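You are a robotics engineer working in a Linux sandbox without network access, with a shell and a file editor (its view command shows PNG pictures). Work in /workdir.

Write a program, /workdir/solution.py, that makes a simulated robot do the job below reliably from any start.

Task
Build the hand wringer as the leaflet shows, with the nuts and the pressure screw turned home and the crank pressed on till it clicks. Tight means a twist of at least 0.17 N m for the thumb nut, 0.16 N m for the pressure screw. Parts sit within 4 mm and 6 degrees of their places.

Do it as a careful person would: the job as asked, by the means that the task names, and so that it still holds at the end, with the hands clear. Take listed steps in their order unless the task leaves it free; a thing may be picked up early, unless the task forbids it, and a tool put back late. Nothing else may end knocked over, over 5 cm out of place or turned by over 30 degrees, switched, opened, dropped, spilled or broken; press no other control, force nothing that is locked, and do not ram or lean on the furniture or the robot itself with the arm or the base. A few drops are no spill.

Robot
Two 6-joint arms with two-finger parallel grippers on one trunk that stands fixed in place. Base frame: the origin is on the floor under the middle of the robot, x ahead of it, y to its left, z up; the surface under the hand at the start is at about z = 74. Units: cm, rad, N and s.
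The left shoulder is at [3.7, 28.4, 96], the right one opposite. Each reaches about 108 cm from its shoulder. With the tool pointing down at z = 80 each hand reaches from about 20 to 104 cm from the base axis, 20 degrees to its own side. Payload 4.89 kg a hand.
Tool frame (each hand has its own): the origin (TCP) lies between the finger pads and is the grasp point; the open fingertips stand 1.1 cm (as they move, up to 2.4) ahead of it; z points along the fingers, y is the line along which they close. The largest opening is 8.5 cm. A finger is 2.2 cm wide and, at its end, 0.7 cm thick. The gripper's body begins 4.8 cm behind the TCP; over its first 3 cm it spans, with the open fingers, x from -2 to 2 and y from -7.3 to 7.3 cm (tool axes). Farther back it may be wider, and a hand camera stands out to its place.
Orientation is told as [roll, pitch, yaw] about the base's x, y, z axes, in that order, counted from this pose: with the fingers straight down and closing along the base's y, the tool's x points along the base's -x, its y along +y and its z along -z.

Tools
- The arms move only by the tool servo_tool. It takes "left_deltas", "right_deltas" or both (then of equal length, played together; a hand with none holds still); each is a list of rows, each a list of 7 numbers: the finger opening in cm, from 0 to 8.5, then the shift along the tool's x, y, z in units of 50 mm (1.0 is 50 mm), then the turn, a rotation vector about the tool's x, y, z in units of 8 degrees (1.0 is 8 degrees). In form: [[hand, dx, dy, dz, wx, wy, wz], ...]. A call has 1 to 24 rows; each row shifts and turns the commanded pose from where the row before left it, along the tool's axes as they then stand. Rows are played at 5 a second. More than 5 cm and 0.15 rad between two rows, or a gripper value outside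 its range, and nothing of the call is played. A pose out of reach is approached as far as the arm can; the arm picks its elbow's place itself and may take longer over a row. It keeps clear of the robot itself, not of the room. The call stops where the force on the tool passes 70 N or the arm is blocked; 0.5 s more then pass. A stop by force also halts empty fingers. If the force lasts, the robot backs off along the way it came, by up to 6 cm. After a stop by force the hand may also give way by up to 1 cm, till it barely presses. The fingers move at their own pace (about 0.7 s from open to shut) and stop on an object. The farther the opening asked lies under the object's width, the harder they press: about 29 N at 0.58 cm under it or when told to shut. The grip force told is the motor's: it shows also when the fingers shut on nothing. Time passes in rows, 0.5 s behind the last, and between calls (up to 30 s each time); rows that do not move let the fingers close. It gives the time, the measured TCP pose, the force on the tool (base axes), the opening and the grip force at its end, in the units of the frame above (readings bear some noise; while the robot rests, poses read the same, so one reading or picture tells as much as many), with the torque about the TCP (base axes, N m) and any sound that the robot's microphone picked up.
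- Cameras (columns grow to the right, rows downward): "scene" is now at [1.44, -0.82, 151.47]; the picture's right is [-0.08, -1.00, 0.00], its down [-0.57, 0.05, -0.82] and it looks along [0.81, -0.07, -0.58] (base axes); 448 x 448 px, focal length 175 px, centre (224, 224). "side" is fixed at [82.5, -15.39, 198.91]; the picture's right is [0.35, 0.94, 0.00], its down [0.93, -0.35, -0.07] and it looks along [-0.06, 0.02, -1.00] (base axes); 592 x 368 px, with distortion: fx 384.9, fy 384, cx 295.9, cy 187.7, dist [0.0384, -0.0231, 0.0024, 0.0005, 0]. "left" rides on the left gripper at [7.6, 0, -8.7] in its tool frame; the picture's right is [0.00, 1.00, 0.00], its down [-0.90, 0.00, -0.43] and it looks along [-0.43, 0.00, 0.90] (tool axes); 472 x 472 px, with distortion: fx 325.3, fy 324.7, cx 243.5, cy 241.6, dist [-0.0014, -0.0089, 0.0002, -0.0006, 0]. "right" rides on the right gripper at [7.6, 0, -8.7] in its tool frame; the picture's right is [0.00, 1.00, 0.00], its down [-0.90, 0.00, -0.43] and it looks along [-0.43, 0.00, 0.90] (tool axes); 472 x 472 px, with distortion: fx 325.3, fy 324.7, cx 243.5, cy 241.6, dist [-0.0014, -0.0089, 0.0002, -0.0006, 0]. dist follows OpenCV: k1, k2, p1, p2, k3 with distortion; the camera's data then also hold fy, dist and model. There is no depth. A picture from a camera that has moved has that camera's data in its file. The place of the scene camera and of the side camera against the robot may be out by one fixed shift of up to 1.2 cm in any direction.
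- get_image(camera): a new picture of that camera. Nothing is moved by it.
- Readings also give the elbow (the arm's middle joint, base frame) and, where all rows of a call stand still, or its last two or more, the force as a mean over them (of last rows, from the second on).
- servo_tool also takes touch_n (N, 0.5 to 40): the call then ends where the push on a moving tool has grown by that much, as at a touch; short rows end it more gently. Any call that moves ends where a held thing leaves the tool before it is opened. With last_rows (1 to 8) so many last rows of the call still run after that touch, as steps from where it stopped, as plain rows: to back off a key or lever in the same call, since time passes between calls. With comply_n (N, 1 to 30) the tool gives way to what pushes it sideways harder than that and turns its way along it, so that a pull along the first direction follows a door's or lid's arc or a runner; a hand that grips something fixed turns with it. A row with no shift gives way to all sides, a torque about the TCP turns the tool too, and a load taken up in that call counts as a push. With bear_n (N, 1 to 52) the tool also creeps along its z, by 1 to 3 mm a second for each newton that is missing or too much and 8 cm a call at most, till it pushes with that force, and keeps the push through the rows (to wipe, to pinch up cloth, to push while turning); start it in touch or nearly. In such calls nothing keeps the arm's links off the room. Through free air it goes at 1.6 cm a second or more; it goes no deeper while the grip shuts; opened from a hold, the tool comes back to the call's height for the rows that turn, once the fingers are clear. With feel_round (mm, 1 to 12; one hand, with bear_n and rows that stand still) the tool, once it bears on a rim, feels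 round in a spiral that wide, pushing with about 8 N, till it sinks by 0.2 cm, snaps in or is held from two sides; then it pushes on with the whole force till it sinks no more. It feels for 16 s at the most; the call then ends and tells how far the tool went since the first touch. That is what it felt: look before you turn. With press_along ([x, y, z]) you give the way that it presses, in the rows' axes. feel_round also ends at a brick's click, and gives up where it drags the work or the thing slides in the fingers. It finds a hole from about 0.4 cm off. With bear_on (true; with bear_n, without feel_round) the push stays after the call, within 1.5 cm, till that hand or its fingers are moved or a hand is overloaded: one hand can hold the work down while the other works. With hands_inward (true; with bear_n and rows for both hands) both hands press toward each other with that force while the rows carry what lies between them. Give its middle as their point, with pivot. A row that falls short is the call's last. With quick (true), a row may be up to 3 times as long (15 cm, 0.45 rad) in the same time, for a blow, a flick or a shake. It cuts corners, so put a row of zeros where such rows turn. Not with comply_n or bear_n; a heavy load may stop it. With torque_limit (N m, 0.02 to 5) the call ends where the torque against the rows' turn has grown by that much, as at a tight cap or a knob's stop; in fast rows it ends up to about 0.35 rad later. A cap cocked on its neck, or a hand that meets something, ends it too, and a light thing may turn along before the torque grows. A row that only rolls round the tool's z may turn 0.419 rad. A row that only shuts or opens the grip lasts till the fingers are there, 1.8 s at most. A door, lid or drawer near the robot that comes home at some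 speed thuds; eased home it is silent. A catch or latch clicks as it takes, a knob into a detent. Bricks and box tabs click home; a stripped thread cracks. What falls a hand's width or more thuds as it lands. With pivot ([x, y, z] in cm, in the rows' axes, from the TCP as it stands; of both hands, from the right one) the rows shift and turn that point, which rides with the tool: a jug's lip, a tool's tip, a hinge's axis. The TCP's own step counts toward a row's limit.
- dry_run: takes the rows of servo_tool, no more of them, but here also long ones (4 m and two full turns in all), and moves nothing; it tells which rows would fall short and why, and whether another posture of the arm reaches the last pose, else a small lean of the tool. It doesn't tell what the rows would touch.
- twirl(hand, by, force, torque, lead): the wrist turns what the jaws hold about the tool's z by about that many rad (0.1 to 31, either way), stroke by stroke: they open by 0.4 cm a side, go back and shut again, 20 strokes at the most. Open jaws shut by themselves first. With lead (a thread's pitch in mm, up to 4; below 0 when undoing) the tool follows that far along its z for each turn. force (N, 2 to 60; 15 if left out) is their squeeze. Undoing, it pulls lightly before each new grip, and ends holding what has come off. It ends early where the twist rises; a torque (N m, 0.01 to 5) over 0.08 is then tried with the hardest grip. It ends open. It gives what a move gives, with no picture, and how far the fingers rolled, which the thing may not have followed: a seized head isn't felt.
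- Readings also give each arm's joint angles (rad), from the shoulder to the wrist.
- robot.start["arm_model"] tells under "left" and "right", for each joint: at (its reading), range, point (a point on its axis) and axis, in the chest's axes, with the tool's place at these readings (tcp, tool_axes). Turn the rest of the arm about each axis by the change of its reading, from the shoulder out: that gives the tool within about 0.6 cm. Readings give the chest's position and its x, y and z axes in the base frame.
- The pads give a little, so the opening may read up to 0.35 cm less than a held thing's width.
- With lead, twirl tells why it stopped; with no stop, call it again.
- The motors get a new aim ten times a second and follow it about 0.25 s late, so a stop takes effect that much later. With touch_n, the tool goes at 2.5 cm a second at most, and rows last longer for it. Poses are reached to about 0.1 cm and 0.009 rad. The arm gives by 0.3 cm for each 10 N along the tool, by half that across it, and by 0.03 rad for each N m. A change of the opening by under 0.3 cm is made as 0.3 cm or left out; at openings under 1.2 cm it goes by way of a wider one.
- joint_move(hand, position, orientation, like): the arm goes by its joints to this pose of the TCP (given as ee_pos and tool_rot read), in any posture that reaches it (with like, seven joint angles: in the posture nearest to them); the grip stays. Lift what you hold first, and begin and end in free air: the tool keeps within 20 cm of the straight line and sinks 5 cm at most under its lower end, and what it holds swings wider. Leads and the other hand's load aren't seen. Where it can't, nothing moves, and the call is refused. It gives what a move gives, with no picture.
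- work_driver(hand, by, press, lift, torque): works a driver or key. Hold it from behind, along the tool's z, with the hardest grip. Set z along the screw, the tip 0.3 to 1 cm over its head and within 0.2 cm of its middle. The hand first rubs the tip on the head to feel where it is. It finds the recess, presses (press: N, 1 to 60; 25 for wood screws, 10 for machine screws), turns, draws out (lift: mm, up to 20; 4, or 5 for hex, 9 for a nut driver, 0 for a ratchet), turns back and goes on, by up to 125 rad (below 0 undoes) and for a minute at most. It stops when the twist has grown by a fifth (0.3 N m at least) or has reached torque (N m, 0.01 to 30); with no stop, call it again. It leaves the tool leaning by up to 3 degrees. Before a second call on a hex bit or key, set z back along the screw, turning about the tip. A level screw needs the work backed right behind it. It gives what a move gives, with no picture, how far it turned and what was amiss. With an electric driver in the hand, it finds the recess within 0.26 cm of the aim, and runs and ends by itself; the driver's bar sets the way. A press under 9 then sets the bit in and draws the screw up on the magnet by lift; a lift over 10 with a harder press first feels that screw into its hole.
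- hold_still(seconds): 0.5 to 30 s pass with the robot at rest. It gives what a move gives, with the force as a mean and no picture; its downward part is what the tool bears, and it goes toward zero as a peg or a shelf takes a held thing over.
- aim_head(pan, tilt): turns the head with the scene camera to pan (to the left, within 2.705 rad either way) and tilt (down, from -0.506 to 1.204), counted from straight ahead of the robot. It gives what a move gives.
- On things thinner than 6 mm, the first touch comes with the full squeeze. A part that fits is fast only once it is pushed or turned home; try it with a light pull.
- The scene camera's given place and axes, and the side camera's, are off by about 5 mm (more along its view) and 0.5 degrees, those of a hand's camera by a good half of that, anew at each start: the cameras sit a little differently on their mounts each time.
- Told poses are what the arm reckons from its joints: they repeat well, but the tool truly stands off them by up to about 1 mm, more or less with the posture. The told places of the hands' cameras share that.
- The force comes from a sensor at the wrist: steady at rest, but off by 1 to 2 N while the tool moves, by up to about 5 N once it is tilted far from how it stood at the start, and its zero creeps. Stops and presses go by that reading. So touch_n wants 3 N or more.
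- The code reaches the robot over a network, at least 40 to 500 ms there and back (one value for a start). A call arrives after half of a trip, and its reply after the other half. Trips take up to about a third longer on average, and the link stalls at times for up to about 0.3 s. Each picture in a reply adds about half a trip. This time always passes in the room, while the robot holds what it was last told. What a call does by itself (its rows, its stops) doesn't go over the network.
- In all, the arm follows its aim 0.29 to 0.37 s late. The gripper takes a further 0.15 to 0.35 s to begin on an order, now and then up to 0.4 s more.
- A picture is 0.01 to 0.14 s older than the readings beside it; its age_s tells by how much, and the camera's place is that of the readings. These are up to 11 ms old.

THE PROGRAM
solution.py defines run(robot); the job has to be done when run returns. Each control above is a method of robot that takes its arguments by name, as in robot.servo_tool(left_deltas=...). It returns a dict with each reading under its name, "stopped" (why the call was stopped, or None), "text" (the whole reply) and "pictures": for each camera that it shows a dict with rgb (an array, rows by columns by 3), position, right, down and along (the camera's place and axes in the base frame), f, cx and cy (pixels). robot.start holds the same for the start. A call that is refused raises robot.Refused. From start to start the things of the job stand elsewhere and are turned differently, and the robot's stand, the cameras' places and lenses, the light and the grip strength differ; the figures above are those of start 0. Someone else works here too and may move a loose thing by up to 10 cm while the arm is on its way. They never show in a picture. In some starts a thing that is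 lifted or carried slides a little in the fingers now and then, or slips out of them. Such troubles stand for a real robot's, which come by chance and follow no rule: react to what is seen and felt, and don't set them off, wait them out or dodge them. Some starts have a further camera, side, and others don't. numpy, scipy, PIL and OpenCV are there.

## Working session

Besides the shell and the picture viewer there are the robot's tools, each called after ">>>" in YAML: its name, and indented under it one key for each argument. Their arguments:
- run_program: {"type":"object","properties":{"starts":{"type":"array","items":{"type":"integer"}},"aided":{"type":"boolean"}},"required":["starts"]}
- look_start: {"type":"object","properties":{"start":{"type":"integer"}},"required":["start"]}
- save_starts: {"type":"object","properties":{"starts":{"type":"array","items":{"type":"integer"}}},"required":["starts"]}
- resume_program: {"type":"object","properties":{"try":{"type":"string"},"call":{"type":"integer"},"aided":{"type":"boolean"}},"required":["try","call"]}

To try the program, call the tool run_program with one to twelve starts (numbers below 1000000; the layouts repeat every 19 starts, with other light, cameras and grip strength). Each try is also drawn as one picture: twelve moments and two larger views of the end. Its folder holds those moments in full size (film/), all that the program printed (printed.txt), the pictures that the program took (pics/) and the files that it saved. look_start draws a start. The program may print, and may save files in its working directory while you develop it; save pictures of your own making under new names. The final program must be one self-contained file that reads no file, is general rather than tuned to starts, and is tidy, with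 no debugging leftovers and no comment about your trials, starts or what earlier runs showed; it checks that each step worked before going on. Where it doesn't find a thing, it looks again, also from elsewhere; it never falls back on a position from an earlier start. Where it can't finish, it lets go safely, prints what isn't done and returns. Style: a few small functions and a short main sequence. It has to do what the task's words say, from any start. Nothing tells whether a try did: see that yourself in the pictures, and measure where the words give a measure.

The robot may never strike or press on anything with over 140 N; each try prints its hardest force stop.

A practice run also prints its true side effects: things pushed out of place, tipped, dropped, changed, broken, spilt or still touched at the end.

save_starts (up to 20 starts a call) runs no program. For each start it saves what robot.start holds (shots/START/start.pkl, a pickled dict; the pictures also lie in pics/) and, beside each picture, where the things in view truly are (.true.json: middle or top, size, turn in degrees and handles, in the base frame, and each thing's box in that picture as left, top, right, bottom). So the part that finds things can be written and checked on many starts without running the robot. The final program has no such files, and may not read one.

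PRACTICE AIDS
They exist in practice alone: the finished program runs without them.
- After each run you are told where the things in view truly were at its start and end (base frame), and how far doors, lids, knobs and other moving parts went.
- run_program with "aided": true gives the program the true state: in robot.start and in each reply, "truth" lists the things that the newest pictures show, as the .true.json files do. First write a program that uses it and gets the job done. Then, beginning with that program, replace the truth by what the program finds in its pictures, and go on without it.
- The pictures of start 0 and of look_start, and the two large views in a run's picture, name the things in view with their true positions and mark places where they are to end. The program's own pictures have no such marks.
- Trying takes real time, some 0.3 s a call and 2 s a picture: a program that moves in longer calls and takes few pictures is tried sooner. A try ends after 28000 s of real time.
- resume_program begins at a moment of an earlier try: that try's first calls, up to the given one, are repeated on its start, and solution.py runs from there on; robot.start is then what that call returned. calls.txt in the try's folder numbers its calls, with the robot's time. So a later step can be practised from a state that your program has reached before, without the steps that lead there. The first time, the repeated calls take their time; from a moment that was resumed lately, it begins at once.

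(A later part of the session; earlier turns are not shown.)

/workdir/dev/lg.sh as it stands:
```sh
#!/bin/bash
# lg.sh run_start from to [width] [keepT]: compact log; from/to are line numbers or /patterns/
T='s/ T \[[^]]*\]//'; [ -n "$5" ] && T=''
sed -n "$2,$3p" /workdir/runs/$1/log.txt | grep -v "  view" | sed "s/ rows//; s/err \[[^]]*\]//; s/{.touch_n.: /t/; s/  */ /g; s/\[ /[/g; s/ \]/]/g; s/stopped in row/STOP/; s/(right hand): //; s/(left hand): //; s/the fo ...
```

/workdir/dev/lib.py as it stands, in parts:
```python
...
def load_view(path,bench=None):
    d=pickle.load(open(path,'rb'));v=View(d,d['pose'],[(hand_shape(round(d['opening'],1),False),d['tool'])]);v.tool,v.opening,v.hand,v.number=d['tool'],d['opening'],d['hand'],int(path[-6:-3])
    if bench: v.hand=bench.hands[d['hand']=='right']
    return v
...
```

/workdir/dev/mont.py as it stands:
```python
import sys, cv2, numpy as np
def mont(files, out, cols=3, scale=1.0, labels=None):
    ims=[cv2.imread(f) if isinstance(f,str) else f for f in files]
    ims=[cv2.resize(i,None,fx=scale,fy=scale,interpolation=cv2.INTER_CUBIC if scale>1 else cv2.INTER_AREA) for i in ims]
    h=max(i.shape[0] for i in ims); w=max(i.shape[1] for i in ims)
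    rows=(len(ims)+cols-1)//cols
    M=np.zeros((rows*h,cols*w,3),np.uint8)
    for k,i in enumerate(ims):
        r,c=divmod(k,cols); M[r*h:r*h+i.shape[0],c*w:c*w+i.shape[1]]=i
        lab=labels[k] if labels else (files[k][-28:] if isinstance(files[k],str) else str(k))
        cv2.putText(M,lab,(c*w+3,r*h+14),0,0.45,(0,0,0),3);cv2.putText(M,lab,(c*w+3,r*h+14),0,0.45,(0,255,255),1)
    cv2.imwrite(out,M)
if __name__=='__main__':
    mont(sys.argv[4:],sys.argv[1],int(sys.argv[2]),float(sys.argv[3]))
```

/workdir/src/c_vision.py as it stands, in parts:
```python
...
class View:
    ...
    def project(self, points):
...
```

```bash
cd /workdir; dev/lg.sh 034_start38 '/inject/' '$' 260 | grep -v "^ *[0-9.]* [lr] " | head -50; cat src/e_search.py | sed -n 150,420p
```

```text
===== inject
sight thrust cup [-0.126 0.111 -0.023 0. 0. 0.001] 0.59 42 [62.38 -34.56 73.97] [0. -0. 91.] ends 0.58 28
sight thrust cup [0.062 -0.031 -0.008 0. 0. -0.001] 0.58 42 [62.45 -34.59 73.96] [0. -0. 90.9] ends 0.57 28
held thrust cup ([-0.03, -0.0, -0.01, -0.0, 0.01, 0.0], (0.69)) ([-0.05, 0.0, 0.02, -0.0, 0.02, 0.0], (0.7)) 
TEST laid 1 thrust cup [63.15 -34.6 75.19] [90. 0. 45.] [63.6 -35.1 75.2] truth [([63.8, -35.0, 75.2], 25.0, 94)]
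search [68. -36.] unclear: []
guesses thrust cup [((0.39), '[73.81 -15.72 76.8] [115.3 -46.8 56.6]'), ((0.33), '[61.78 -29.72 75.23] [1.5 11.5 178.7]'), ((0.32), '[63.55 -35.32 74.85] [34.3 -34.5 170.]'), ((0.29), '[63.77 -16.3 75.52] [21.6 2.3 51.2]'), ((0.26), '[88.66 -48.51 76.55] [80.4
close look True 0.25 52 [73.38 -16. 76.43] [90. 0. 74.4] like 0.67 True [(0.31, 47, [-0.8, -0.6, 0.2]), (0.26, 46, [0.0, 1.0, 0.0])]
close look True 0.24 56 [61.3 -29.29 76.54] [180. 0. -4.7] like 0.44 True [(0.26, 40, [-0.3, 0.2, 0.9]), (0.25, 41, [0.3, -0.3, 0.9])]
close look True 0.3 50 [63.87 -35.04 74.01] [-0. 0. 74.6] like 0.8 True [(0.28, 45, [0.7, -0.6, -0.5]), (0.26, 45, [-0.6, -0.6, -0.5]), (0.25, 45, [-0.6, 0.6, -0.5]), (0.26, 45, [0.7, 0.5, -0.5]), (0.27, 58, [-0.0, 0.0, -1.0]), (0.3, 49, [-0.0, 0.0, 1.0])]
search [76. -30.] unclear: []
guesses thrust cup [((0.37), '[63.78 -16.29 75.47] [-3.9 -2.5 130.2]'), ((0.37), '[63.56 -35.38 75.38] [-133.5 -50.6 -18.]'), ((0.34), '[65.86 -47.88 76.59] [89. -1.9 90.3]'), ((0.31), '[61.73 -29.73 75.37] [-14.1 1.1 -159.9]'), ((0.3), '[73.44 -46.45 75.85] [
close look True 0.19 59 [63.71 -16.32 76.89] [-180. 0. -41.9] like 0.47 True []
close look True 0.3 58 [64.01 -35.19 75.37] [180. -0. -176.3] like 0.75 True [(0.32, 48, [0.8, 0.5, 0.3]), (0.34, 56, [-0.7, 0.5, -0.5]), (0.32, 48, [-0.7, -0.6, 0.4]), (0.33, 56, [0.7, -0.5, -0.5]), (0.33, 57, [0.5, 0.7, -0.5]), (0.33, 57, [-0.5, -0.7, -0.5])
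close look False 0.48 43 [65.51 -47.75 75.99] [-70.2 0.5 -90.7] like 0.62 True [(0.45, 43, [0.0, 0.9, 0.3]), (0.48, 43, [-0.0, -0.9, 0.3])]
found thrust cup [65.51 -47.75 75.99] [-70.2 0.5 -90.7]
TEST refound [65.51 -47.75 75.99] [-70.2 0.5 -90.7]
===== 13 thrust cup cpu 91
carry thrust cup right 1.17 [0. 0. 1.05] [87.4 -12.34 93.85] [179.9 3. -150.8]
sight thrust cup [0.418 0.108 -0.002 0. 0. -0.015] 0.11 36 [65.93 -47.65 75.99] [-70.2 0.5 -91.6] ends 0.07 25
TROUBLE the thrust cup isn't where it was 1262.6
search [68. -48.] unclear: []
guesses thrust cup [((0.33), '[63.56 -35.35 74.98] [28.6 -35.1 171.9]'), ((0.3), '[88.7 -51.99 76.54] [8.080e+01 1.000e-01 1.792e+02]'), ((0.3), '[61.83 -29.67 75.42] [-9.7 18.9 -160.5]'), ((0.21), '[89.41 -37.11 76.26] [-16.5 -46. 107.1]'), ((0.2), '[89.89 -4
close look True 0.31 50 [63.87 -35.08 74.] [-0. 0. 1.6] like 0.87 True [(0.31, 50, [-0.0, -0.0, 1.0])]
close look False 0.32 48 [88.6 -52.22 76.19] [6.95e+01 -1.00e-01 1.79e+02] like 0.68 True [(0.32, 48, [0.0, 0.9, 0.4]), (0.26, 49, [-0.0, -0.9, -0.4]), (0.26, 49, [-0.0, 0.9, -0.4]), (0.31, 48, [0.0, -0.9, 0.4])]
close look True 0.25 55 [61.29 -30.28 76.47] [180. -0. -159.3] like 0.47 False [(0.26, 42, [-0.3, -0.2, 0.9]), (0.25, 46, [0.0, -0.0, 1.0]), (0.25, 55, [0.0, 0.0, -1.0])]
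search [76. -62.] unclear: []
guesses thrust cup [((0.33), '[90.53 -48.7 76.79] [96.4 -34.4 -94.3]'), ((0.3), '[81.66 -52.05 75.93] [-128.8 43.9 149.7]'), ((0.29), '[86.12 -51.65 76.61] [89.6 33.7 -2.]'), ((0.29), '[77.04 -51.92 75.84] [127.4 43.1 26.5]'), ((0.26), '[69.73 -59.92 76.6] [83
close look False 0.4 43 [89.91 -48.69 76.74] [-62.7 -31.6 -106.] like 0.78 False [(0.4, 43, [0.5, -0.8, 0.4]), (0.4, 43, [-0.5, 0.8, 0.4])]
close look False 0.23 46 [81.65 -52.05 75.89] [-128.1 46.9 149.2] like 0.78 True []
close look True 0.14 48 [86.09 -51.47 76.82] [90. 0. -0.6] like 0.71 False []
search [76. -30.] unclear: []
guesses thrust cup [((0.35), '[63.78 -16.28 75.44] [-3.6 3.1 -159.8]'), ((0.34), '[63.53 -35.37 75.4] [123.7 -41.5 99.6]'), ((0.34), '[65.83 -47.91 76.56] [88.2 34.9 90.]'), ((0.32), '[61.66 -29.76 75.25] [-4.5 -12.6 -81.]'), ((0.29), '[67.81 -46.35 75.84] [13
close look True 0.19 51 [63.7 -16.32 75.56] [-0. 0. -75.1] like 0.45 True []
close look True 0.32 59 [63.99 -35.2 75.37] [180. -0. -101.6] like 0.82 True [(0.32, 56, [0.6, 0.7, -0.4]), (0.36, 47, [-0.7, 0.6, 0.4]), (0.32, 56, [-0.6, -0.6, -0.4]), (0.31, 55, [-0.8, 0.5, -0.4]), (0.36, 48, [0.6, -0.7, 0.4]), (0.31, 56, [0.8, -0.4, -0.4])
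close look False 0.47 42 [65.55 -47.77 75.87] [70.3 -2.9 90.8] like 0.64 True [(0.39, 42, [0.5, 0.8, -0.3]), (0.43, 43, [0.5, -0.8, 0.3]), (0.4, 38, [0.0, -0.9, -0.3]), (0.47, 42, [0.0, 0.9, 0.3])]
found thrust cup [65.55 -47.77 75.87] [70.3 -2.9 90.8]
carry thrust cup right 0.8 [0. 0. 1.05] [86.72 -12.01 93.72] [-180. 24.3 179.2]
sight thrust cup [-0.235 -0.412 0. 0. -0. -0.019] 0.16 31 [65.31 -48.18 75.87] [70.3 -2.9 89.7] ends 0.1 21
TROUBLE the thrust cup isn't where it was 1439.5
search [68. -48.] unclear: []
guesses thrust cup [((0.34), '[88.92 -51.96 76.52] [8.080e+01 -1.000e-01 1.798e+02]'), ((0.31), '[63.6 -35.4 75.01] [33.4 30.9 84.4]'), ((0.29), '[61.79 -29.7 75.5] [17.3 -10.5 -7.7]'), ((0.27), '[80.89 -62.74 76.49] [86.3 0.2 -4.4]'), ((0.22), '[89.53 -44.5 7
close look False 0.27 48 [88.86 -52.22 76.22] [69.5 0.2 178.9] like 0.68 True [(0.27, 48, [-0.0, 0.9, 0.3]), (0.29, 38, [-0.0, -0.9, -0.4]), (0.25, 38, [-0.5, 0.8, -0.4]), (0.27, 48, [-0.5, -0.8, 0.3])]
close look True 0.32 49 [63.85 -35.03 74.01] [0. 0. 178.7] like 0.89 True [(0.26, 46, [0.5, 0.4, 0.7]), (0.26, 46, [-0.5, -0.4, 0.7]), (0.29, 58, [-0.0, 0.0, -1.0]), (0.32, 49, [-0.0, 0.0, 1.0])]
close look True 0.21 60 [61.68 -29.79 76.83] [-180. 0. -13.5] like 0.47 True []
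search [76. -62.] unclear: []
guesses thrust cup [((0.33), '[86.79 -51.66 76.63] [89.9 33.6 -1.2]'), ((0.33), '[93.29 -59.67 76.47] [78.2 33.6 -14.4]'), ((0.32), '[79.67 -51.51 76.57] [89.8 33.9 -1.7]'), ((0.29), '[65.84 -47.87 76.03] [87.5 -2.1 92.3]'), ((0.25), '[69.7 -59.92 76.68] [85.1
close look True 0.17 49 [86.11 -52.88 76.69] [90. -0. 177.] like 0.72 True []
close look False 0.24 48 [93.24 -59.59 76.3] [68.5 32.8 -18.7] like 0.7 True []
close look False 0.27 48 [80.26 -51.12 76.35] [67.2 -31.6 11.3] like 0.72 True [(0.27, 48, [0.5, 0.8, 0.3]), (0.27, 48, [-0.5, -0.8, 0.3])]

    def scan(self, shape, rest, count, swing=PI):
        """The likeliest poses of a resting shape, turned by up to `swing`, with the share of its edges that show."""
        points, directions = template(shape, rest)
        layers = [self.layer(round(2 * height) / 2) for height in points[:, 2]]
        (width, height), best, best_yaw = self.size, np.zeros(self.size[::-1], np.uint16), np.zeros(self.size[::-1])
        for yaw in np.arange(-swing, swing, 0.4 / np.linalg.norm(points[:, :2], axis=1).max()):
            total, cells = np.zeros_like(best), np.round(apply(spin(Z, yaw), points)[:, :2] / CELL).astype(int)
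            margins = np.hstack([np.clip(sign * cells, 0, self.size) for sign in (1, -1)]).tolist()
            bins = np.round((directions + yaw) * BINS / PI).astype(int) % BINS
            for layer, k, (left, up, right, down) in zip(layers, bins, margins):
                total[down:height - up, right:width - left] += layer[k, up:height - down, left:width - right]
            best_yaw[total > best] = yaw
            best = np.maximum(best, total)
        for _ in range(count):
            _, score, _, cell = cv2.minMaxLoc(best)
            cv2.circle(best, cell, int(2.0 / CELL), 0, -1)
            place = *(self.low + CELL * np.array(cell)), self.bench.table
            yield score / 255 / len(points), pose(place, best_yaw[cell[::-1]] * Z) @ rest

    def showing(self, kind, T):
        """The nearest few views that show a thing at this pose, each with the points inside it that are in sight."""
        inner = apply(T, kind.shape.inner)
        shown = [(view, inner[view.clear(inner, self.hiding)]) for view in self.views]
        return sorted(((view, points) for view, points in shown if len(points) > 0.4 * len(inner)),
                      key=lambda s: np.linalg.norm(s[0].pose[:3, 3] - inner.mean(0)) / len(s[1]))[:5]

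    def examine(self, kind, T, flat=True):
        """How well a thing of this kind explains what the views show near this pose, and its exact pose."""
        shown = self.showing(kind, T)
        match = likeness(kind, shown, 1 if flat else 2)
        if match < 0.3:
            return 0.0, T
        views = [view for view, _ in shown]
        fit = fit_lying(views, kind.shape, T, self.hiding, flat)
        if kind.shape.shiny and not flat:
            shine, P = gleam(views, kind.shape, fit.pose)
            return fit.score * match + max(0, shine - 0.55) * (room_for(self.bench, kind, P) > -0.8), fit.pose
        return fit.score * match, fit.pose

    def guesses(self, kind, hints):
        """The likeliest poses of a thing that may lie in any way, the best first."""
        scanned = [found for rest in odd_rests(kind) for found in self.scan(kind.shape, rest, 8)]
        likely = []
        for _, T in sorted(scanned, key=lambda found: -found[0]):
            if len(likely) < 100 and sum(same_place(kind, T, P) for P in likely) < 8 and can_lie(self.bench, kind, T):
                likely.append(T)
        examined = sorted((self.examine(kind, T, False) for T in hints + likely), key=lambda found: -found[0])
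        note("guesses", kind.name, [(round(m, 2), fmt(T)) for k, (m, T) in enumerate(examined[:30]) if not any(same_place(kind, T, P) for _, P in examined[:k])])  # dev
        return [T for merit, T in examined if merit > 0.2 and can_lie(self.bench, kind, T)]

    def long_end(self, T):
        """The drive roller's pose, turned so that its long shaft is at the end where the views show more steel."""
        def steel(P):
            tip = apply(P, box(np.linspace(13.7, 15.2, 8), (-0.15, 0.15), (0,)))
            seen = [tints(view, tip[view.clear(tip, self.hiding)]) for view in self.views if view.clear(tip, self.hiding).any()]
            return np.median(np.vstack(seen) @ (0, -1, 1)) if seen else -1
        note("steel", [round(float(steel(T @ turn)), 2) for turn in HALF_TURNS])  # dev
        return max((T @ turn for turn in HALF_TURNS), key=steel)

    def find(self, kinds):
        """Adds those things of these kinds that are still missing on the bench and lie as they are laid out."""
        found = [(*self.examine(kind, T), kind) for kind in kinds if self.bench.missing(kind)
                 for rest in kind.usual_rests for _, T in self.scan(kind.shape, rest, 14)]
        for merit, T, kind in sorted(found, key=lambda f: -f[0]):
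            if merit > 0.25 and self.bench.missing(kind) and room_for(self.bench, kind, T) > -0.35:
                self.add(kind, T)
                note("   merit", round(merit, 2))  # dev

    def add(self, kind, T):
        self.bench.things.append(Thing(kind, self.long_end(T) if kind is DRIVE_ROLLER else T))
        note("found", kind.name, fmt(T))  # dev


def rectangle(low, high):
    return np.float32([low, (high[0], low[1]), high, (low[0], high[1])])


def find_table(bench, views):
    """Finds the rim of the table, and sets the cameras' gains so that its top has the colour WOOD."""
    score, T = next(Chart(bench, views, rectangle((20, -110), (145, 110))).scan(TABLE_TOP, np.eye(4), 1, 0.2))
    note("table", round(score, 2), fmt(T))  # dev
    bench.rim = np.float32(apply(T, np.insert(rectangle(TABLE_TOP.low[:2], TABLE_TOP.high[:2]), 2, 0, axis=1))[:, :2])
    top = apply(T, box(np.arange(-34, 35), np.arange(-64, 65), (0,)))
    for hand in bench.hands:
        hand.gain = 1.0
        seen = np.vstack([colours(view, view.project(top[view.clear(top)])[None])[0]
                          for view in views if view.hand is hand and view.clear(top).any()] + [WOOD])
        wood = np.median(seen, axis=0)
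        for width in 0.2, 0.1, 0.1:
            wood = np.median(seen[np.linalg.norm((tint(seen) - tint(wood)) * (0.2, 1.5, 1), axis=1) < width], axis=0)
        hand.gain = np.float32((np.array(WOOD) + 12) / (wood + 12))


def overviews(bench, xs, ys):
    """Pictures from straight above a grid of places, taken in a zigzag."""
    places = [np.array([x, y, bench.table]) for k, y in enumerate(ys) for x in xs[::(-1) ** k]]
    return [bench.look_from(place + 44 * Z, place) for place in places]


def close_views(bench, place):
    """Two slanting pictures of a place, from sides that are well apart and not hidden."""
    views, eyes = [], [place + apply(turn, (-13, 0, 22)) for turn in turns(Z, 8)]
    for wish in place + (-9, 10, 22), place + (-9, -10, 22):
        def awkward(eye):
            hidden = any(shape.hides(apply(inv(T), eye), apply(inv(T), [place + Z]))[0] for shape, T in bench.obstacles())
            return np.linalg.norm(eye - wish) + 30 * hidden
        for eye in sorted(eyes, key=awkward):
            eyes = [other for other in eyes if other is not eye]
            with contextlib.suppress(Trouble):
                views.append(bench.look_from(eye, place))
                break
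    return views


def survey(bench):
    """Finds the table and all things on it. A second round looks from other places for what is missing."""
    views = []
    for xs, ys in ((46, 68, 90), (60, 40, 20, 4, -4, -24, -44, -64)), ((40, 57, 79, 96), (-74, -54, -34, -14, 12, 32, 52)):
        views += overviews(bench, xs, ys)
        find_table(bench, views)
        for kinds in [FRAME, LEAFLET], [STAND, *PARTS]:
            Chart(bench, views, bench.rim).find(kinds)
        if not any(map(bench.missing, [FRAME, *PARTS])):
            break
    if bench.missing(FRAME):
        raise Trouble("the frame is nowhere to be seen")
    bench.frame, rollers = bench.loose(FRAME)[0], bench.loose(DRIVE_ROLLER, TOP_ROLLER)
    if len(rollers) == 2 and bench.missing(CRADLE):
        middle = (rollers[0].pose + rollers[1].pose)[:2, 3] / 2
        bench.things.append(Thing(CRADLE, pose((*middle, bench.table), yaw_of(rollers[0].pose) * Z)))


def find_front(bench):
    """Turns the frame's axes so that its lettered side is the front."""
    for T in sorted((bench.frame.pose @ turn for turn in HALF_TURNS), key=lambda T: apply(T, -Y)[0]):
        try:
            view = bench.look_from(apply(T, (0, -24, 26)), apply(T, (0, -7, 1)))
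        except Trouble:
            continue
        T = Fit([(view, FRAME.shape)], T, T, [0.2, 0.2, 0.1, 0.002, 0.002, 0.005], bench.obstacles(bench.frame)).pose
        edge = apply(T, box(np.arange(-11, 11, 0.1), (-7,), (0.8, 0.95, 1.1)))
        light, free = tints(view, edge)[:, :2].sum(1), view.clear(edge, bench.obstacles(bench.frame))
        middle = np.abs(apply(inv(T), edge)[:, 0]) < 5
        if free[middle].mean() > 0.5 and free[~middle].any():
            contrast = np.percentile(light[free & middle], 85) - np.median(light[free & ~middle])
            note("lettering", round(contrast, 2))  # dev
            if (contrast > 0.3) != (T[:3, 1] @ bench.frame.pose[:3, 1] > 0):
                bench.frame.pose = bench.frame.pose @ spin(Z, PI)
            return
    raise Trouble("the frame's lettering can't be seen")


def open_side_up(views, T):
    """Whether what looks like an upright drip pan is one: then a shaded band runs round inside its bright rim."""
    def light(inset):
        x, y, z = PAN.shape.high - (inset, inset, 0)
        points = apply(T, np.vstack([box(np.linspace(-7, 7, 29), (-y, y), (z,)), box((-x, x), np.linspace(-1.5, 1.5, 13), (z,))]))
        return np.concatenate([tints(view, points)[:, 0] for view in views]).mean()
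    note("hollow", round(float(light(0.17) - light(0.55)), 2))  # dev
    return light(0.17) - light(0.55) > 0.04


def rolled_over(bench, kind, views, T):
    """How well a shiny round thing on its side explains the views near a pose, and its pose then."""
    place = apply(T, kind.shape.centre)[:2]
    poses = [shift(*place, bench.table + height) @ turn @ kind.rests[1] for height in (0, BASE_TOP) for turn in turns(Z, 24)]
    found = sorted((gleam(views, kind.shape, P) for P in poses), key=lambda found: -found[0])
    return next(((shine, P) for shine, P in found if can_lie(bench, kind, P)), (0.0, T))


def inspect(bench, chart, kind, guesses):
    """Looks at the guessed poses from close by. Gives how well the thing fits there, any way round, and its pose."""
    centre, others = kind.shape.centre, bench.obstacles()
    views = close_views(bench, apply(guesses[0], centre))
    flips = [pose(centre, PI * axis) @ shift(*-centre) for axis in (0 * X, X, Y, Z)]
    free = [fit_lying(views, kind.shape, T @ flip, others, False) for T in guesses for flip in flips]
    flat = [fit_lying(views, kind.shape, laid_flat(bench, kind, fit.pose), others, True) for fit in free]
    fits = sorted(free + flat, key=lambda fit: -fit.evidence * (fit.score - (0.15 if fit in flat else 0.21)))
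    if kind is PAN and views and abs(fits[0].pose[2, 2]) > 0.5:
        way_up = 1 if open_side_up(views, next(fit.pose for fit in fits if fit.pose[2, 2] > 0)) else -1
        fits = [fit for fit in fits if way_up * fit.pose[2, 2] > 0]
    fit = fits[0]
    T, inner = fit.pose, apply(fit.pose, kind.shape.inner)
    shown = [(view, inner[view.clear(inner, others)]) for view in views if view.clear(inner, others).any()]
    note("close look", fit in flat, round(fit.score, 2), round(fit.evidence), fmt(fit.pose), 'like', round(float(likeness(kind, shown, 1)), 2), can_lie(bench, kind, T), [(round(float(f.score), 2), round(f.evidence), f.pose[2, :3].round(1).tolist()) for fs in (free, flat) for k, f in enumerate(fs) if all(g.pose[2, :3] @ f.pose[2, :3] < .8 or g.score <= f.score for g in fs) and f.score > .25][:8])  # dev
    [show("hunt", view, [(kind.shape, fit.pose)], others=others) for view in views]  # dev
    if kind.shape.shiny:
        views += [view for view, _ in chart.showing(kind, T)]
        shine, P = rolled_over(bench, kind, views, T)
        note("gleam", round(shine, 2), fmt(P), round(gleam(views, kind.shape, T)[0], 2))  # dev
        if shine > max(0.7, gleam(views, kind.shape, T)[0]):
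            return shine - 0.45, P
    return fit.score * (fit.evidence > 15 and likeness(kind, shown, 1) > 0.4 and can_lie(bench, kind, T)), T


def hunt(bench, chart, kind, hints):
    """Looks in a chart for a thing that may have fallen, and checks the likeliest places. Gives the doubtful finds."""
    guesses, doubtful = chart.guesses(kind, hints), []
    for _ in range(3):
        if guesses and bench.missing(kind):
            here = [T for T in guesses if same_place(kind, T, guesses[0])]
            guesses = [T for T in guesses if not same_place(kind, T, guesses[0])]
            score, T = inspect(bench, chart, kind, here[:8])
            if score > SURE:
                chart.add(kind, T)
            elif score > LIKELY:
                doubtful.append((score, T))
    return doubtful


def check_known(bench, chart, middle):
    """Makes sure that the parts round the middle of a chart still lie where they did, or else looks for them."""
    unclear = [thing for thing in bench.loose(*PARTS) if np.abs(thing.pose[:2, 3] - middle).max() < 17
               and len(chart.showing(thing.kind, thing.pose)) > 1 and chart.examine(thing.kind, thing.pose, False)[0] < 0.25]
    note("search", middle.round(), "unclear:", [thing.kind.name for thing in unclear])  # dev
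    for thing in unclear:
        others = bench.obstacles(thing)
        fit = fit_lying(close_views(bench, thing.pose[:3, 3]), thing.shape, thing.pose, others, True)
        note("still there?", thing.kind.name, round(fit.score, 2), fit.step.round(2))  # dev
        if fit.score < LIKELY:
            bench.things.remove(thing)
            hunt(bench, chart, thing.kind, [thing.pose])


def search(bench, kind, near, hints=()):
    """Looks for a missing part patch by patch, starting at a place. A doubtful find counts if there is no better one."""
    low, high, doubtful = bench.rim.min(0) + 18, bench.rim.max(0) - 18, []
    grid = itertools.product(np.linspace(low[0], high[0], 2), np.linspace(low[1], high[1], 4))
    for middle in [near, *sorted(map(np.array, grid), key=lambda place: np.linalg.norm(place - near))]:
        x, y = middle = np.clip(middle, low - 8, high + 8)
        views = overviews(bench, np.clip((x - 11, x + 11), 40, 96), (y + 11, y - 11))
        chart = Chart(bench, views, cv2.intersectConvexConvex(rectangle(middle - 25, middle + 25), bench.rim)[1][:, 0])
        check_known(bench, chart, middle)
        doubtful += hunt(bench, chart, kind, list(hints))
        if not bench.missing(kind):
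            return
    if not doubtful:
        raise Trouble(f"a {kind.name} is nowhere to be seen")
    bench.things.append(Thing(kind, max(doubtful, key=lambda found: found[0])[1]))


def look_again(bench, lost):
    """Finds a thing that isn't where it was. It may just have fallen straight down."""
    bench.things.remove(lost)
    drops = (raised(lost.pose, -depth) for depth in np.arange(0, 50, 0.25))
    search(bench, lost.kind, lost.pose[:2, 3], [next((T for T in drops if gap_under(bench, lost.kind, T) < 0), lost.pose)])


def measure_frame(bench, views, T):
    """How well the frame fits each of two views near this pose, and the pose midway between the two fits."""
    built = [(thing.shape, T @ thing.seat) for thing in bench.things if thing.seat is not None]
    a, b = (Fit([(view, FRAME.shape)], T, T, [0.5, 0.5, 0.03, 0.001, 0.001, 0.025], built, 5) for view in views)
    return (a.score + b.score) / 2 - max(0, gap(a.pose, b.pose)[0] - 0.5), between(a.pose, b.pose, 0.5)


def find_frame(bench):
    """Measures the frame's pose afresh from above, also if it has been moved."""
    last = bench.frame.pose
    views = [bench.look_from(apply(last, (x, 0, 44)) - 10 * X, apply(last, (x, 0, 0))) for x in (-9, 9)]
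    score, T = measure_frame(bench, views, last)
    if score < 0.35:
        chart = Chart(bench, views, rectangle(last[:2, 3] - 28, last[:2, 3] + 28))
        chart.hiding = []
        guesses = [min((P @ turn for turn in HALF_TURNS), key=lambda Q: gap(Q, last)[1])
                   for _, P in chart.scan(FRAME.shape, np.eye(4), 6)]
        score, T = max((measure_frame(bench, views, P) for P in [last, *guesses]), key=lambda found: found[0])
    note("frame", round(score, 2), fmt(T))  # dev
    if score < 0.2:
        raise Trouble("the frame can't be made out")
    bench.frame.pose = T
```

```bash
cd /workdir; ls runs/034_start38/over | grep -n hunt | head -12; ls runs/034_start44/over | grep hunt | tail -6; dev/lg.sh 034_start44 '/inject/' '/===== 14/' 260 | grep -v "^ *[0-9.]* [lr] " | head -30; cat src/c_vision.py; sed -n 1,150p src/e_search.py
```

```text
33:062_hunt.jpg
34:063_hunt.jpg
89:115_hunt.jpg
90:116_hunt.jpg
91:117_hunt.jpg
92:118_hunt.jpg
93:119_hunt.jpg
94:120_hunt.jpg
95:125_hunt.jpg
96:126_hunt.jpg
97:127_hunt.jpg
98:128_hunt.jpg
038_hunt.jpg
039_hunt.jpg
106_hunt.jpg
107_hunt.jpg
121_hunt.jpg
122_hunt.jpg
===== inject
sight thrust cup [-0.057 0.059 -0.001 0. -0. 0.002] 0.49 29 [50.2 -17.08 74.] [-0. 0. 168.5] ends 0.53 18
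sight thrust cup [0.156 -0.067 -0.002 0. 0. 0.001] 0.53 35 [50.36 -17.15 74.] [-0. 0. 168.6] ends 0.54 22
held thrust cup ([0.02, -0.02, 0.03, 0.0, 0.0, 0.0], (0.47)) ([-0.31, -0.02, 0.51, 0.0, 0.11, -0.0], (0.66)) SLID
TEST laid 1 thrust cup [51.32 -17.09 75.19] [90. 0. -90.] [50.6 -17.1 75.2] truth [([50.2, -16.9, 75.2], -93.0, 94)]
search [49. -19.] unclear: []
guesses thrust cup [((0.57), '[49.42 -16.89 75.23] [87.3 -29.1 91.5]'), ((0.35), '[53.31 3.73 74.95] [38.8 -33.4 -147.6]'), ((0.35), '[40.83 -3.45 75.43] [4.9 -7.4 32.6]'), ((0.32), '[62.62 -38.23 76.19] [-49.1 -40.1 -119.8]'), ((0.31), '[42.23 -30.51 75.37] [
close look False 0.66 44 [50.85 -16.85 75.19] [-94.3 -29.9 92.9] like 0.71 True [(0.59, 50, [0.5, 0.9, 0.1]), (0.66, 44, [0.5, -0.9, -0.1]), (0.66, 44, [-0.5, 0.9, -0.1]), (0.59, 51, [-0.5, -0.9, 0.1]), (0.28, 49, [-0.2, -0.1, 1.0]), (0.26, 58, [-0.3, 0.0, -1.
found thrust cup [50.85 -16.85 75.19] [-94.3 -29.9 92.9]
TEST refound [50.85 -16.85 75.19] [-94.3 -29.9 92.9]
===== 13 thrust cup cpu 93
stopover thrust cup right (-0.8, 0) [50.85 -16.85 75.19] [-94.3 -29.9 92.9] -> [53.63 -14.09 74.] [0. 0. 135.]
sight thrust cup [-0.002 -0.005 -0.024 0. -0. -0.003] 0.69 41 [50.85 -16.85 75.17] [-94.4 -29.9 92.7] ends 0.7 28
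sight thrust cup [0.114 0.007 0.006 -0. -0. 0.002] 0.72 43 [50.96 -16.85 75.17] [-94.4 -29.9 92.8] ends 0.76 29
held thrust cup ([-0.07, 0.04, 0.01, 0.0, 0.0, 0.01], (0.56)) ([-0.3, 0.0, 0.43, 0.0, -0.06, -0.0], (0.77)) SLID
carry thrust cup right 0 [0. 0. 1.05] [77.88 -23.89 93.66] [-1.800e+02 -1.000e-01 1.778e+02]
sight thrust cup [0.122 0.287 -0.002 0. 0. 0.001] 0.58 33 [53.76 -13.8 74.] [-0. -0. 135.1] ends 0.56 23
sight thrust cup [0.03 0.033 -0.002 0. 0. -0.001] 0.61 40 [53.79 -13.77 74.] [0. -0. 135.] ends 0.55 27
held thrust cup ([0.01, -0.01, 0.03, -0.0, 0.0, -0.0], (0.61)) ([-0.02, -0.01, 0.02, -0.0, 0.06, -0.0], (0.62)) 
sight frame [-0.025 0.034 0.042 0.001 0. 0.001] 0.53 399 [77.81 -23.86 73.99] [-1.000e-01 -2.000e-01 1.779e+02] ends 0.48 241
brought thrust cup 0 -0.05
TRUTH [('wringer frame', [77.9, -23.9, 84.9], 178.0, 0), ('thrust cup', [77.9, -23.9, 91.7], 16.0, 1)]
sight frame [-0.013 -0.005 0.005 0. 0. 0.001] 0.52 462 [77.8 -23.88 73.98] [-0.000e+00 -1.000e-01 1.779e+02] ends 0.47 300
sight thrust cup [0.005 -0.001 -0.023 0.006 0.003 -0.] 0.61 41 [77.86 -23.89 91.] [1.000e-01 -5.000e-01 1.179e+02] ends 0.59 28
=== saved 14 time 1156.8
===== 14 bridge cpu 265


# ---------------------------------------------------------------- pictures and edge fitting

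def camera_pose(picture):
    T = shift(*picture["position"])
    T[:3, :3] = Rotation.from_matrix(np.array([picture[k] for k in ("right", "down", "along")]).T).as_matrix()
    return T


class View:
    """A picture, the pose of its camera, and the shapes of the hand that took it."""

    def __init__(self, picture, camera, blockers=()):
        self.rgb = np.ascontiguousarray(picture["rgb"], np.uint8)
        self.focal = np.array([picture["f"], picture.get("fy", picture["f"])])
        self.middle = np.array([picture["cx"], picture["cy"]])
        self.dist = np.array(picture.get("dist", np.zeros(5)), float)
        self.pose, self.blockers = camera, list(blockers)

    def project(self, points):
        k1, k2, p1, p2, k3 = self.dist
        points = apply(inv(self.pose), points)
        depth = np.maximum(points[..., 2], 1e-3)
        x, y = np.clip(points[..., 0] / depth, -2, 2), np.clip(points[..., 1] / depth, -2, 2)
        r = x * x + y * y
        u = x * k + 2 * p1 * x * y + p2 * (r + 2 * x * x)
        v = y * k + 2 * p2 * x * y + p1 * (r + 2 * y * y)
        return np.stack([u, v], -1) * self.focal + self.middle

    def holds(self, uv, border=4):
        return np.all((uv > border) & (uv < np.array(self.rgb.shape[1::-1]) - 1 - border), axis=-1)

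    def clear(self, points, others=()):
        """Which points are in the picture and hidden neither by the hand nor by the others."""
        free = self.holds(self.project(points))
        for things, slack in ((self.blockers, -0.05), (others, 0.04)):
            for shape, T in things:
                back = inv(T)
                free[free] = ~shape.hides(apply(back, self.pose[:3, 3]), apply(back, points[free]), slack)
        return free

    def edges(self, shape, T, others=()):
        """The indices of the shape's edge points that show in this picture."""
        front = shape.facing(apply(inv(T), self.pose[:3, 3]))
        return front[self.clear(apply(T, shape.points[front]), [(shape, T), *others])]

    @functools.lru_cache(maxsize=8)
    def slopes(self):
        smooth = cv2.GaussianBlur(np.float32(self.rgb), (0, 0), 0.6)
        return [cv2.Scharr(smooth, -1, *d) / 32 for d in ((1, 0), (0, 1))]

    def profiles(self, uv, normals, steps):
        """At steps along each normal: the colour slope across the edge, and how clear an edge that is (0 to 1)."""
        places = (uv[:, None] + steps[:, None] * normals[:, None]).astype(np.float32)
        gx, gy = (cv2.remap(g, places, None, cv2.INTER_CUBIC) for g in self.slopes())
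        nx, ny = normals[:, 0, None, None], normals[:, 1, None, None]
        across = np.linalg.norm(gx * nx + gy * ny, axis=2)
        clearness = np.clip(across - np.linalg.norm(gy * nx - gx * ny, axis=2) - 1.2, 0, None)
        return across, clearness / (clearness + 6)


DULL = 0.3


class Outline:
    """The edges of a shape as one picture should show them."""

    def __init__(self, view, shape, T, seen):
        self.view, self.points = view, apply(T, shape.points[seen])
        self.uv = view.project(self.points)
        run = (view.project(self.points + 0.01 * shape.along[seen] @ T[:3, :3].T) - self.uv) / 0.01
        self.normals, self.lengthwise = unit(run[:, ::-1] * (1, -1)), np.abs(shape.along[seen, 0]) > 0.8
        self.weights = np.minimum(np.linalg.norm(run, axis=1) * shape.length[seen], 6) / 6
        if shape.shiny:
            rays, faces = unit(self.points - view.pose[:3, 3]), shape.faces[:, seen] @ T[:3, :3].T
            slant = np.sum(faces * rays, axis=2)
            self.weights *= np.where(np.any((slant < 0) & (rays[:, 2] > 2 * slant * faces[..., 2]), axis=0), 1, DULL)

    def levers(self, axes):
        """How far each edge moves in the picture per shift and turn of the shape in these axes."""
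        moves = [(self.view.project(self.points + 0.01 * a) - self.uv) / 0.01 for a in axes[:3, :3].T]
        slide = np.stack([np.sum(m * self.normals, 1) for m in moves], 1)
        return np.hstack([slide, np.cross(apply(inv(axes), self.points), slide)])

    def ridges(self, reach):
        """Steps along the normals, the clearness of the edges that peak there, and their exact offsets."""
        steps = np.arange(-reach - 0.5, reach + 0.6, 0.5)
        across, clearness = self.view.profiles(self.uv, self.normals, steps)
        left, mid, right = across[:, :-2], across[:, 1:-1], across[:, 2:]
        fine = np.clip(0.25 * (right - left) / np.maximum(2 * mid - left - right, 1e-6), -0.25, 0.25)
        return clearness[:, 1:-1] * ((mid >= left) & (mid > right)), steps[1:-1] + fine

    def nearest(self, reach):
        """For each point the offset of the likeliest true edge, and that edge's clearness."""
        clearness, offsets = self.ridges(reach)
        best = np.arange(len(offsets)), np.argmax(clearness * np.exp(-0.5 * (offsets / reach) ** 2), axis=1)
        return offsets[best], clearness[best]


SAMPLES = np.random.default_rng(0).normal(size=(3000, 6))


def rough_steps(outlines, axes, spread, count):
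    """The few shifts and turns within the spread that lay the outlines best onto edges."""
    levers = np.vstack([o.levers(axes) for o in outlines])
    weights = np.concatenate([o.weights for o in outlines])
    swing = np.sqrt(np.average(np.square(levers) @ np.square(spread), weights=weights))
    reach = int(np.clip(3 * swing, 4, 40))
    ridges = np.vstack([o.ridges(reach)[0] for o in outlines]).astype(np.float32)
    some = slice(None, None, 1 + len(weights) // 400)
    levers, weights, ridges = levers[some], weights[some] / weights[some].sum(), ridges[some]

    def merits(steps, blur):
        soft = cv2.GaussianBlur(cv2.dilate(ridges, np.ones((1, 1 + 2 * int(blur)))), (0, 1), blur, sigmaY=0.01)
        at = np.clip(np.round(2 * (steps @ levers.T + reach)).astype(int), 0, soft.shape[1] - 1)
        return soft[np.arange(len(soft)), at] @ weights * np.exp(-0.01 * np.sum(np.square(steps / spread), 1))

    steps = 1.2 * SAMPLES * spread
    steps = steps[np.argsort(-merits(steps, max(2.0, 0.4 * swing)))[:4 * count]]
    for scale in 0.3, 0.15, 0.07:
        tries = steps[:, None] + scale * SAMPLES[:150] * spread
        found = merits(tries.reshape(-1, 6), max(1.5, scale * swing)).reshape(len(steps), -1)
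        steps = tries[np.arange(len(steps)), found.argmax(1)]
    chosen = []
    for step in steps[np.argsort(-found.max(1))]:
        if all(np.sqrt(np.square(levers @ (step - other)) @ weights) > 1.2 for other in chosen):
            chosen.append(step)
    return chosen[:count]


class Fit:
    """Moves a shape till its edges lie on those in the pictures.

    `sights` are (view, shape) pairs, `T` is where the shape should be, and `spread` tells how far it may be
    from there, as a shift and a turn in `axes`. Gives `pose`, `evidence` (edge length), `score` (0 to 1) and
    `end_score`, which leaves out the edges that would fit just as well with the thing shifted along its length.
    """

    def __init__(self, sights, T, axes, spread, others=(), tries=3):
        self.start, self.axes, self.spread, self.others = T, axes, np.maximum(spread, 1e-5), others
        self.pose, self.score, self.end_score, self.evidence, self.step = T, 0.0, 0.0, 0.0, np.zeros(6)
        self.sights = self.in_sight(sights, T)
        if not self.sights:
            return
        steps = rough_steps(self.outlines(self.step), axes, self.spread, tries)
        self.step = max((self.refine(step, (2.5, 2, 1.5)) for step in steps), key=self.merit)
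        self.sights = self.in_sight(sights, self.moved(self.step))
        if self.sights:
            self.step = self.refine(self.step, (2, 1.5, 1.5))
            self.pose = self.moved(self.step)
            outlines = self.outlines(self.step)
            (self.score, self.evidence), (share, length) = agreement(outlines), agreement(outlines, 0)
            self.end_score = share if length > 6 else self.score
            self.end_length = length  # dev

    def in_sight(self, sights, T):
        seen = [(view, shape, view.edges(shape, T, self.others)) for view, shape in sights]
        return [(view, shape, edges) for view, shape, edges in seen if np.count_nonzero(shape.length[edges]) >= 12]

    def moved(self, step):
        return self.axes @ pose(step[:3], step[3:]) @ inv(self.axes) @ self.start

    def outlines(self, step):
        return [Outline(view, shape, self.moved(step), seen) for view, shape, seen in self.sights]

    def merit(self, step):
        return agreement(self.outlines(step))[0] * np.exp(-0.01 * np.sum(np.square(step / self.spread)))

    def refine(self, step, reaches):
        for reach in reaches:
            matrix, pull = np.diag(self.spread ** -2), -step / self.spread ** 2
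            for outline in self.outlines(step):
                offsets, clearness = outline.nearest(reach)
                weights = 3 * outline.weights * clearness / (1 + (offsets / (0.4 * reach)) ** 2) ** 2
                levers = outline.levers(self.axes)
                matrix, pull = matrix + levers.T * weights @ levers, pull + levers.T @ (weights * offsets)
            step = step + np.linalg.solve(matrix, pull)
        return step


def agreement(outlines, lengthwise=1):
    """The share of the outlines that lies on clear edges, and their length. Edges along the shape's x may be left out."""
    hits = length = 0.0
    for outline in outlines:
        weights, (offsets, clearness) = outline.weights * np.where(outline.lengthwise, lengthwise, 1), outline.nearest(1.5)
        hits, length = hits + weights @ (clearness * np.exp(-0.5 * (offsets / 0.7) ** 2)), length + weights.sum()
    return hits / max(length, 1e-6), length


# ---------------------------------------------------------------- finding things on the table

CELL, BINS = 0.2, 8
SURE, LIKELY = 0.36, 0.27


def tint(rgb):
    """Brightness, redness and blueness, such that the light's colour and strength only add to them."""
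    r, g, b = np.moveaxis(np.log(np.asarray(rgb, np.float32) + 12), -1, 0)
    return np.stack([g, r - g, b - g], -1)


def colours(view, uv):
    """The colours at these pixels, without the camera's colour cast."""
    return (cv2.remap(np.float32(view.rgb), np.float32(uv), None, cv2.INTER_LINEAR) + 12) * view.hand.gain - 12


def tints(view, points):
    return tint(colours(view, view.project(points)[None])[0])


def likeness(kind, shown, leeway):
    """How well the colours at some points of some views match a kind of thing (0 to 1)."""
    seen = sorted((tints(view, points).mean(0) for view, points in shown), key=lambda shade: shade[0])
    off = np.median(seen[:3] if kind in BRASS else seen, axis=0) - tint(kind.colour) if seen else np.inf
    tolerance = leeway * np.array((1.0, 0.25, 0.55) if kind in BRASS else (0.5, 0.13, 0.3))
    return np.exp(-0.5 * np.sum(np.square(off / tolerance)))


def gleam(views, shape, T):
    """How well the grey of the ceiling shows where a shiny thing near T would mirror it (up to 1), and the best pose."""
    steps, total = 0.15 * np.arange(-24, 25), np.zeros((21, 21))
    grid = (apply(T, shape.centre) + box(steps, steps, (0,))).reshape(49, 49, 3)
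    for view in views:
        eye = apply(inv(T), view.pose[:3, 3])
        rays = unit(apply(inv(T), grid[10:-10, 10:-10].reshape(-1, 3)) - eye)
        lengths, normals = shape.hit(eye, rays)
        rise = (rays - 2 * np.sum(rays * normals, 1, keepdims=True) * normals) @ T[2, :3]
        grey = cv2.GaussianBlur(np.float32(np.clip(2 * rise + 0.2, 0, 1) * (lengths < np.inf)).reshape(29, 29), (0, 0), 0.8)
        total += cv2.matchTemplate(tint(colours(view, view.project(grid)))[..., 2], grey, cv2.TM_CCOEFF_NORMED) / len(views)
    return total.max(), shift(*0.15 * (np.array(np.unravel_index(total.argmax(), total.shape)) - 10)) @ T


def template(shape, rest, count=48):
    """Points and directions along those low and level edges of a resting shape that show from above."""
    eye = apply(inv(rest), (3, 2, 400))
    seen = shape.facing(eye)
    seen = seen[~shape.hides(eye, shape.points[seen], 0.01) & (np.abs(shape.along[seen] @ rest[2, :3]) < 0.6)
                & (apply(rest, shape.points[seen])[:, 2] < 9)]
    points, along = apply(rest, shape.points[seen]), shape.along[seen] @ rest[:3, :3].T
    chosen, distance = [], 1e3 + points[:, 2]
    while len(chosen) < min(count, len(seen)):
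        chosen.append(distance.argmax())
        distance = np.minimum(distance, np.linalg.norm((points - points[chosen[-1]])[:, :2], axis=1))
    return points[chosen], np.arctan2(along[chosen, 1], along[chosen, 0])


def odd_rests(kind):
    """The ways in which a thing may lie after a fall: flat or leaning, on the table or on something low."""
    yield from kind.usual_rests
    for rest in kind.rests:
        reaches = np.abs(apply(rest, kind.shape.corners)[:, :2]).max(0)
        tilts = [[tilt for tilt in np.arange(-4, 5) * 0.7 / reach if abs(tilt) < 0.65] for reach in reaches]
        for pitch, roll, height in itertools.product(*tilts, (0, BASE_TOP)):
            yield raised(kind.shape.resting(turn_of(spin(Y, pitch) @ spin(X, roll) @ rest)), height)


def same_place(kind, A, B):
    return np.linalg.norm(apply(A, kind.shape.centre) - apply(B, kind.shape.centre)) < 2.5


def room_for(bench, kind, T):
    """The clearance between a thing at this pose and all known things but those that it may be laid out in."""
    return clearance([(kind.shape, T)], bench.obstacles(*bench.loose(CRADLE, *[STAND] * (kind is SCREW))))


def gap_under(bench, kind, T):
    """How far a thing at this pose is from anything that could bear it."""
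    bearers = bench.obstacles(*bench.loose(LEAFLET))
    return min(clearance([(kind.shape, T)], bearers), apply(T, kind.shape.corners)[:, 2].min() - bench.table)


def can_lie(bench, kind, T):
    return room_for(bench, kind, T) > -min(0.5, 0.25 * kind.shape.radius) and gap_under(bench, kind, T) < 0.5


def laid_flat(bench, kind, T):
    """The pose nearest to T in which the thing lies flat, on the table if it is about that low."""
    up = T[:3, :3] @ max((rest[2, :3] for rest in kind.rests), key=lambda up: up @ T[2, :3])
    flat = kind.shape.resting(turn_of(pose(turn=Rotation.align_vectors([Z], [up])[0].as_rotvec()) @ T))
    x, y, z = apply(T, kind.shape.centre) - apply(flat, kind.shape.centre)
    return shift(x, y, z if z > bench.table + 0.6 else bench.table) @ flat


def fit_lying(views, shape, T, others, flat):
    """Fits a shape near a pose: either as it lies there, or a little free in all ways."""
    if flat:
        axes, spread = shift(*apply(T, shape.centre)), [0.2, 0.2, 0.04, 0.002, 0.002, 0.25 / shape.radius]
    else:
        size = shape.high - shape.low
        axes, spread = T @ shift(*shape.centre), [0.2] * 3 + [0.6 / np.delete(size, k).max() for k in range(3)]
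    return Fit([(view, shape) for view in views], T, axes, spread, others, tries=1)


def clear_edges(picture):
    """For each direction, how clear an edge of that direction runs through each pixel (0 to 1)."""
    gx, gy = (cv2.Scharr(picture, -1, *d) / 32 for d in ((1, 0), (0, 1)))
    xx, xy, yy = (np.einsum("ijc,ijc->ij", a, b) for a, b in ((gx, gx), (gx, gy), (gy, gy)))
    angles = np.arange(BINS, dtype=np.float32)[:, None, None] * PI / BINS
    across = np.sqrt(np.abs(xx * np.sin(angles) ** 2 - xy * np.sin(2 * angles) + yy * np.cos(angles) ** 2))
    clearness = np.maximum(across - np.roll(across, BINS // 2, axis=0) - 2, 0)
    return clearness / (clearness + 8)


class Chart:
    """What some views show of a patch of the table, redrawn as seen from straight above."""

    def __init__(self, bench, views, outline):
        self.bench, self.views, self.low, self.layers = bench, views, outline.min(0), {}
        self.size = 8 * np.ceil((outline.max(0) - self.low) / CELL / 8).astype(int)
        patch = cv2.fillConvexPoly(np.zeros(self.size[::-1], np.uint8), np.int32((outline - self.low) / CELL), 1)
        self.inside = cv2.erode(patch, np.ones((7, 7)), borderValue=0)
        self.hiding = bench.obstacles(*bench.loose(STAND, CRADLE, *PARTS))
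        nodes = np.stack(np.meshgrid(*map(np.arange, self.size // 8)), -1)
        self.nodes = np.insert(self.low + CELL * (3.5 + 8 * nodes), 2, bench.table, axis=2)

    def redrawn(self, height):
        """For each view: the cells that it covers, its picture of the plane at that height, and where that holds."""
        nodes = self.nodes + height * Z
        for view in self.views:
            free = np.uint8(view.clear(nodes.reshape(-1, 3), self.hiding).reshape(nodes.shape[:2]))
            x, y, w, h = cv2.boundingRect(free)
            if w > 2 and h > 2:
                uv = cv2.resize(view.project(nodes[y:y + h, x:x + w]).astype(np.float32), None, fx=8, fy=8)
                valid = cv2.resize(np.float32(free[y:y + h, x:x + w]), None, fx=8, fy=8) > 0.6
                valid[:5] = valid[-5:] = valid[:, :5] = valid[:, -5:] = False
                yield np.s_[..., 8 * y:8 * (y + h), 8 * x:8 * (x + w)], colours(view, uv), valid

    def layer(self, height):
        """For each direction and cell: how clearly the views agree on an edge at that height."""
        if height not in self.layers:
            total, count = np.zeros((BINS, *self.size[::-1]), np.float32), np.full(self.size[::-1], 0.3, np.float32)
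            for cells, picture, valid in self.redrawn(height):
                total[cells] += valid * clear_edges(picture)
                count[cells] += valid
            self.layers[height] = np.uint8(255 * total / count * self.inside)
        return self.layers[height]
```

```bash
cd /workdir; cat dev/tmp/sv.py; python3 - <<'E'
exec(open('/workdir/dev/lib.py').read())
ims=[]
for run,ns,c,yaw in (('034_start38',(119,120,127,128),(63.8,-35.0,75.2),25),('034_start44',(106,107),(50.85,-16.85,75.19),-93)):
  for n in ns:
    v=load_view('runs/%s/views/%03d.pk'%(run,n))
    uv=v.project(np.array([c]))[0].astype(int)
    ims.append(cv2.resize(v.rgb[uv[1]-35:uv[1]+35,uv[0]-35:uv[0]+35,::-1],None,fx=5,fy=5,interpolation=cv2.INTER_CUBIC))
cv2.imwrite('dev/tmp/o.png',np.vstack([np.hstack(ims[:3]),np.hstack(ims[3:])]))
E
```

```text
"sv.py out run n n n: montage of views (rotated)"
import sys,pickle,cv2,numpy as np
sys.path.insert(0,'/workdir/dev')
from mont import mont
ims=[]
for a in sys.argv[2:]:
    if not a.isdigit(): run=a;continue
    d=pickle.load(open('/workdir/runs/%s/views/%03d.pk'%(run,int(a)),'rb'))
    im=cv2.rotate(d['rgb'][:,:,::-1].copy(),cv2.ROTATE_180);cv2.putText(im,a,(5,20),0,.6,(255,255,255),2);ims.append(im)
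n=min(3,len(ims));ims+=[ims[0]*0]*(-len(ims)%n)
cv2.imwrite(sys.argv[1],np.vstack([np.hstack(ims[k:k+n]) for k in range(0,len(ims),n)]))
```

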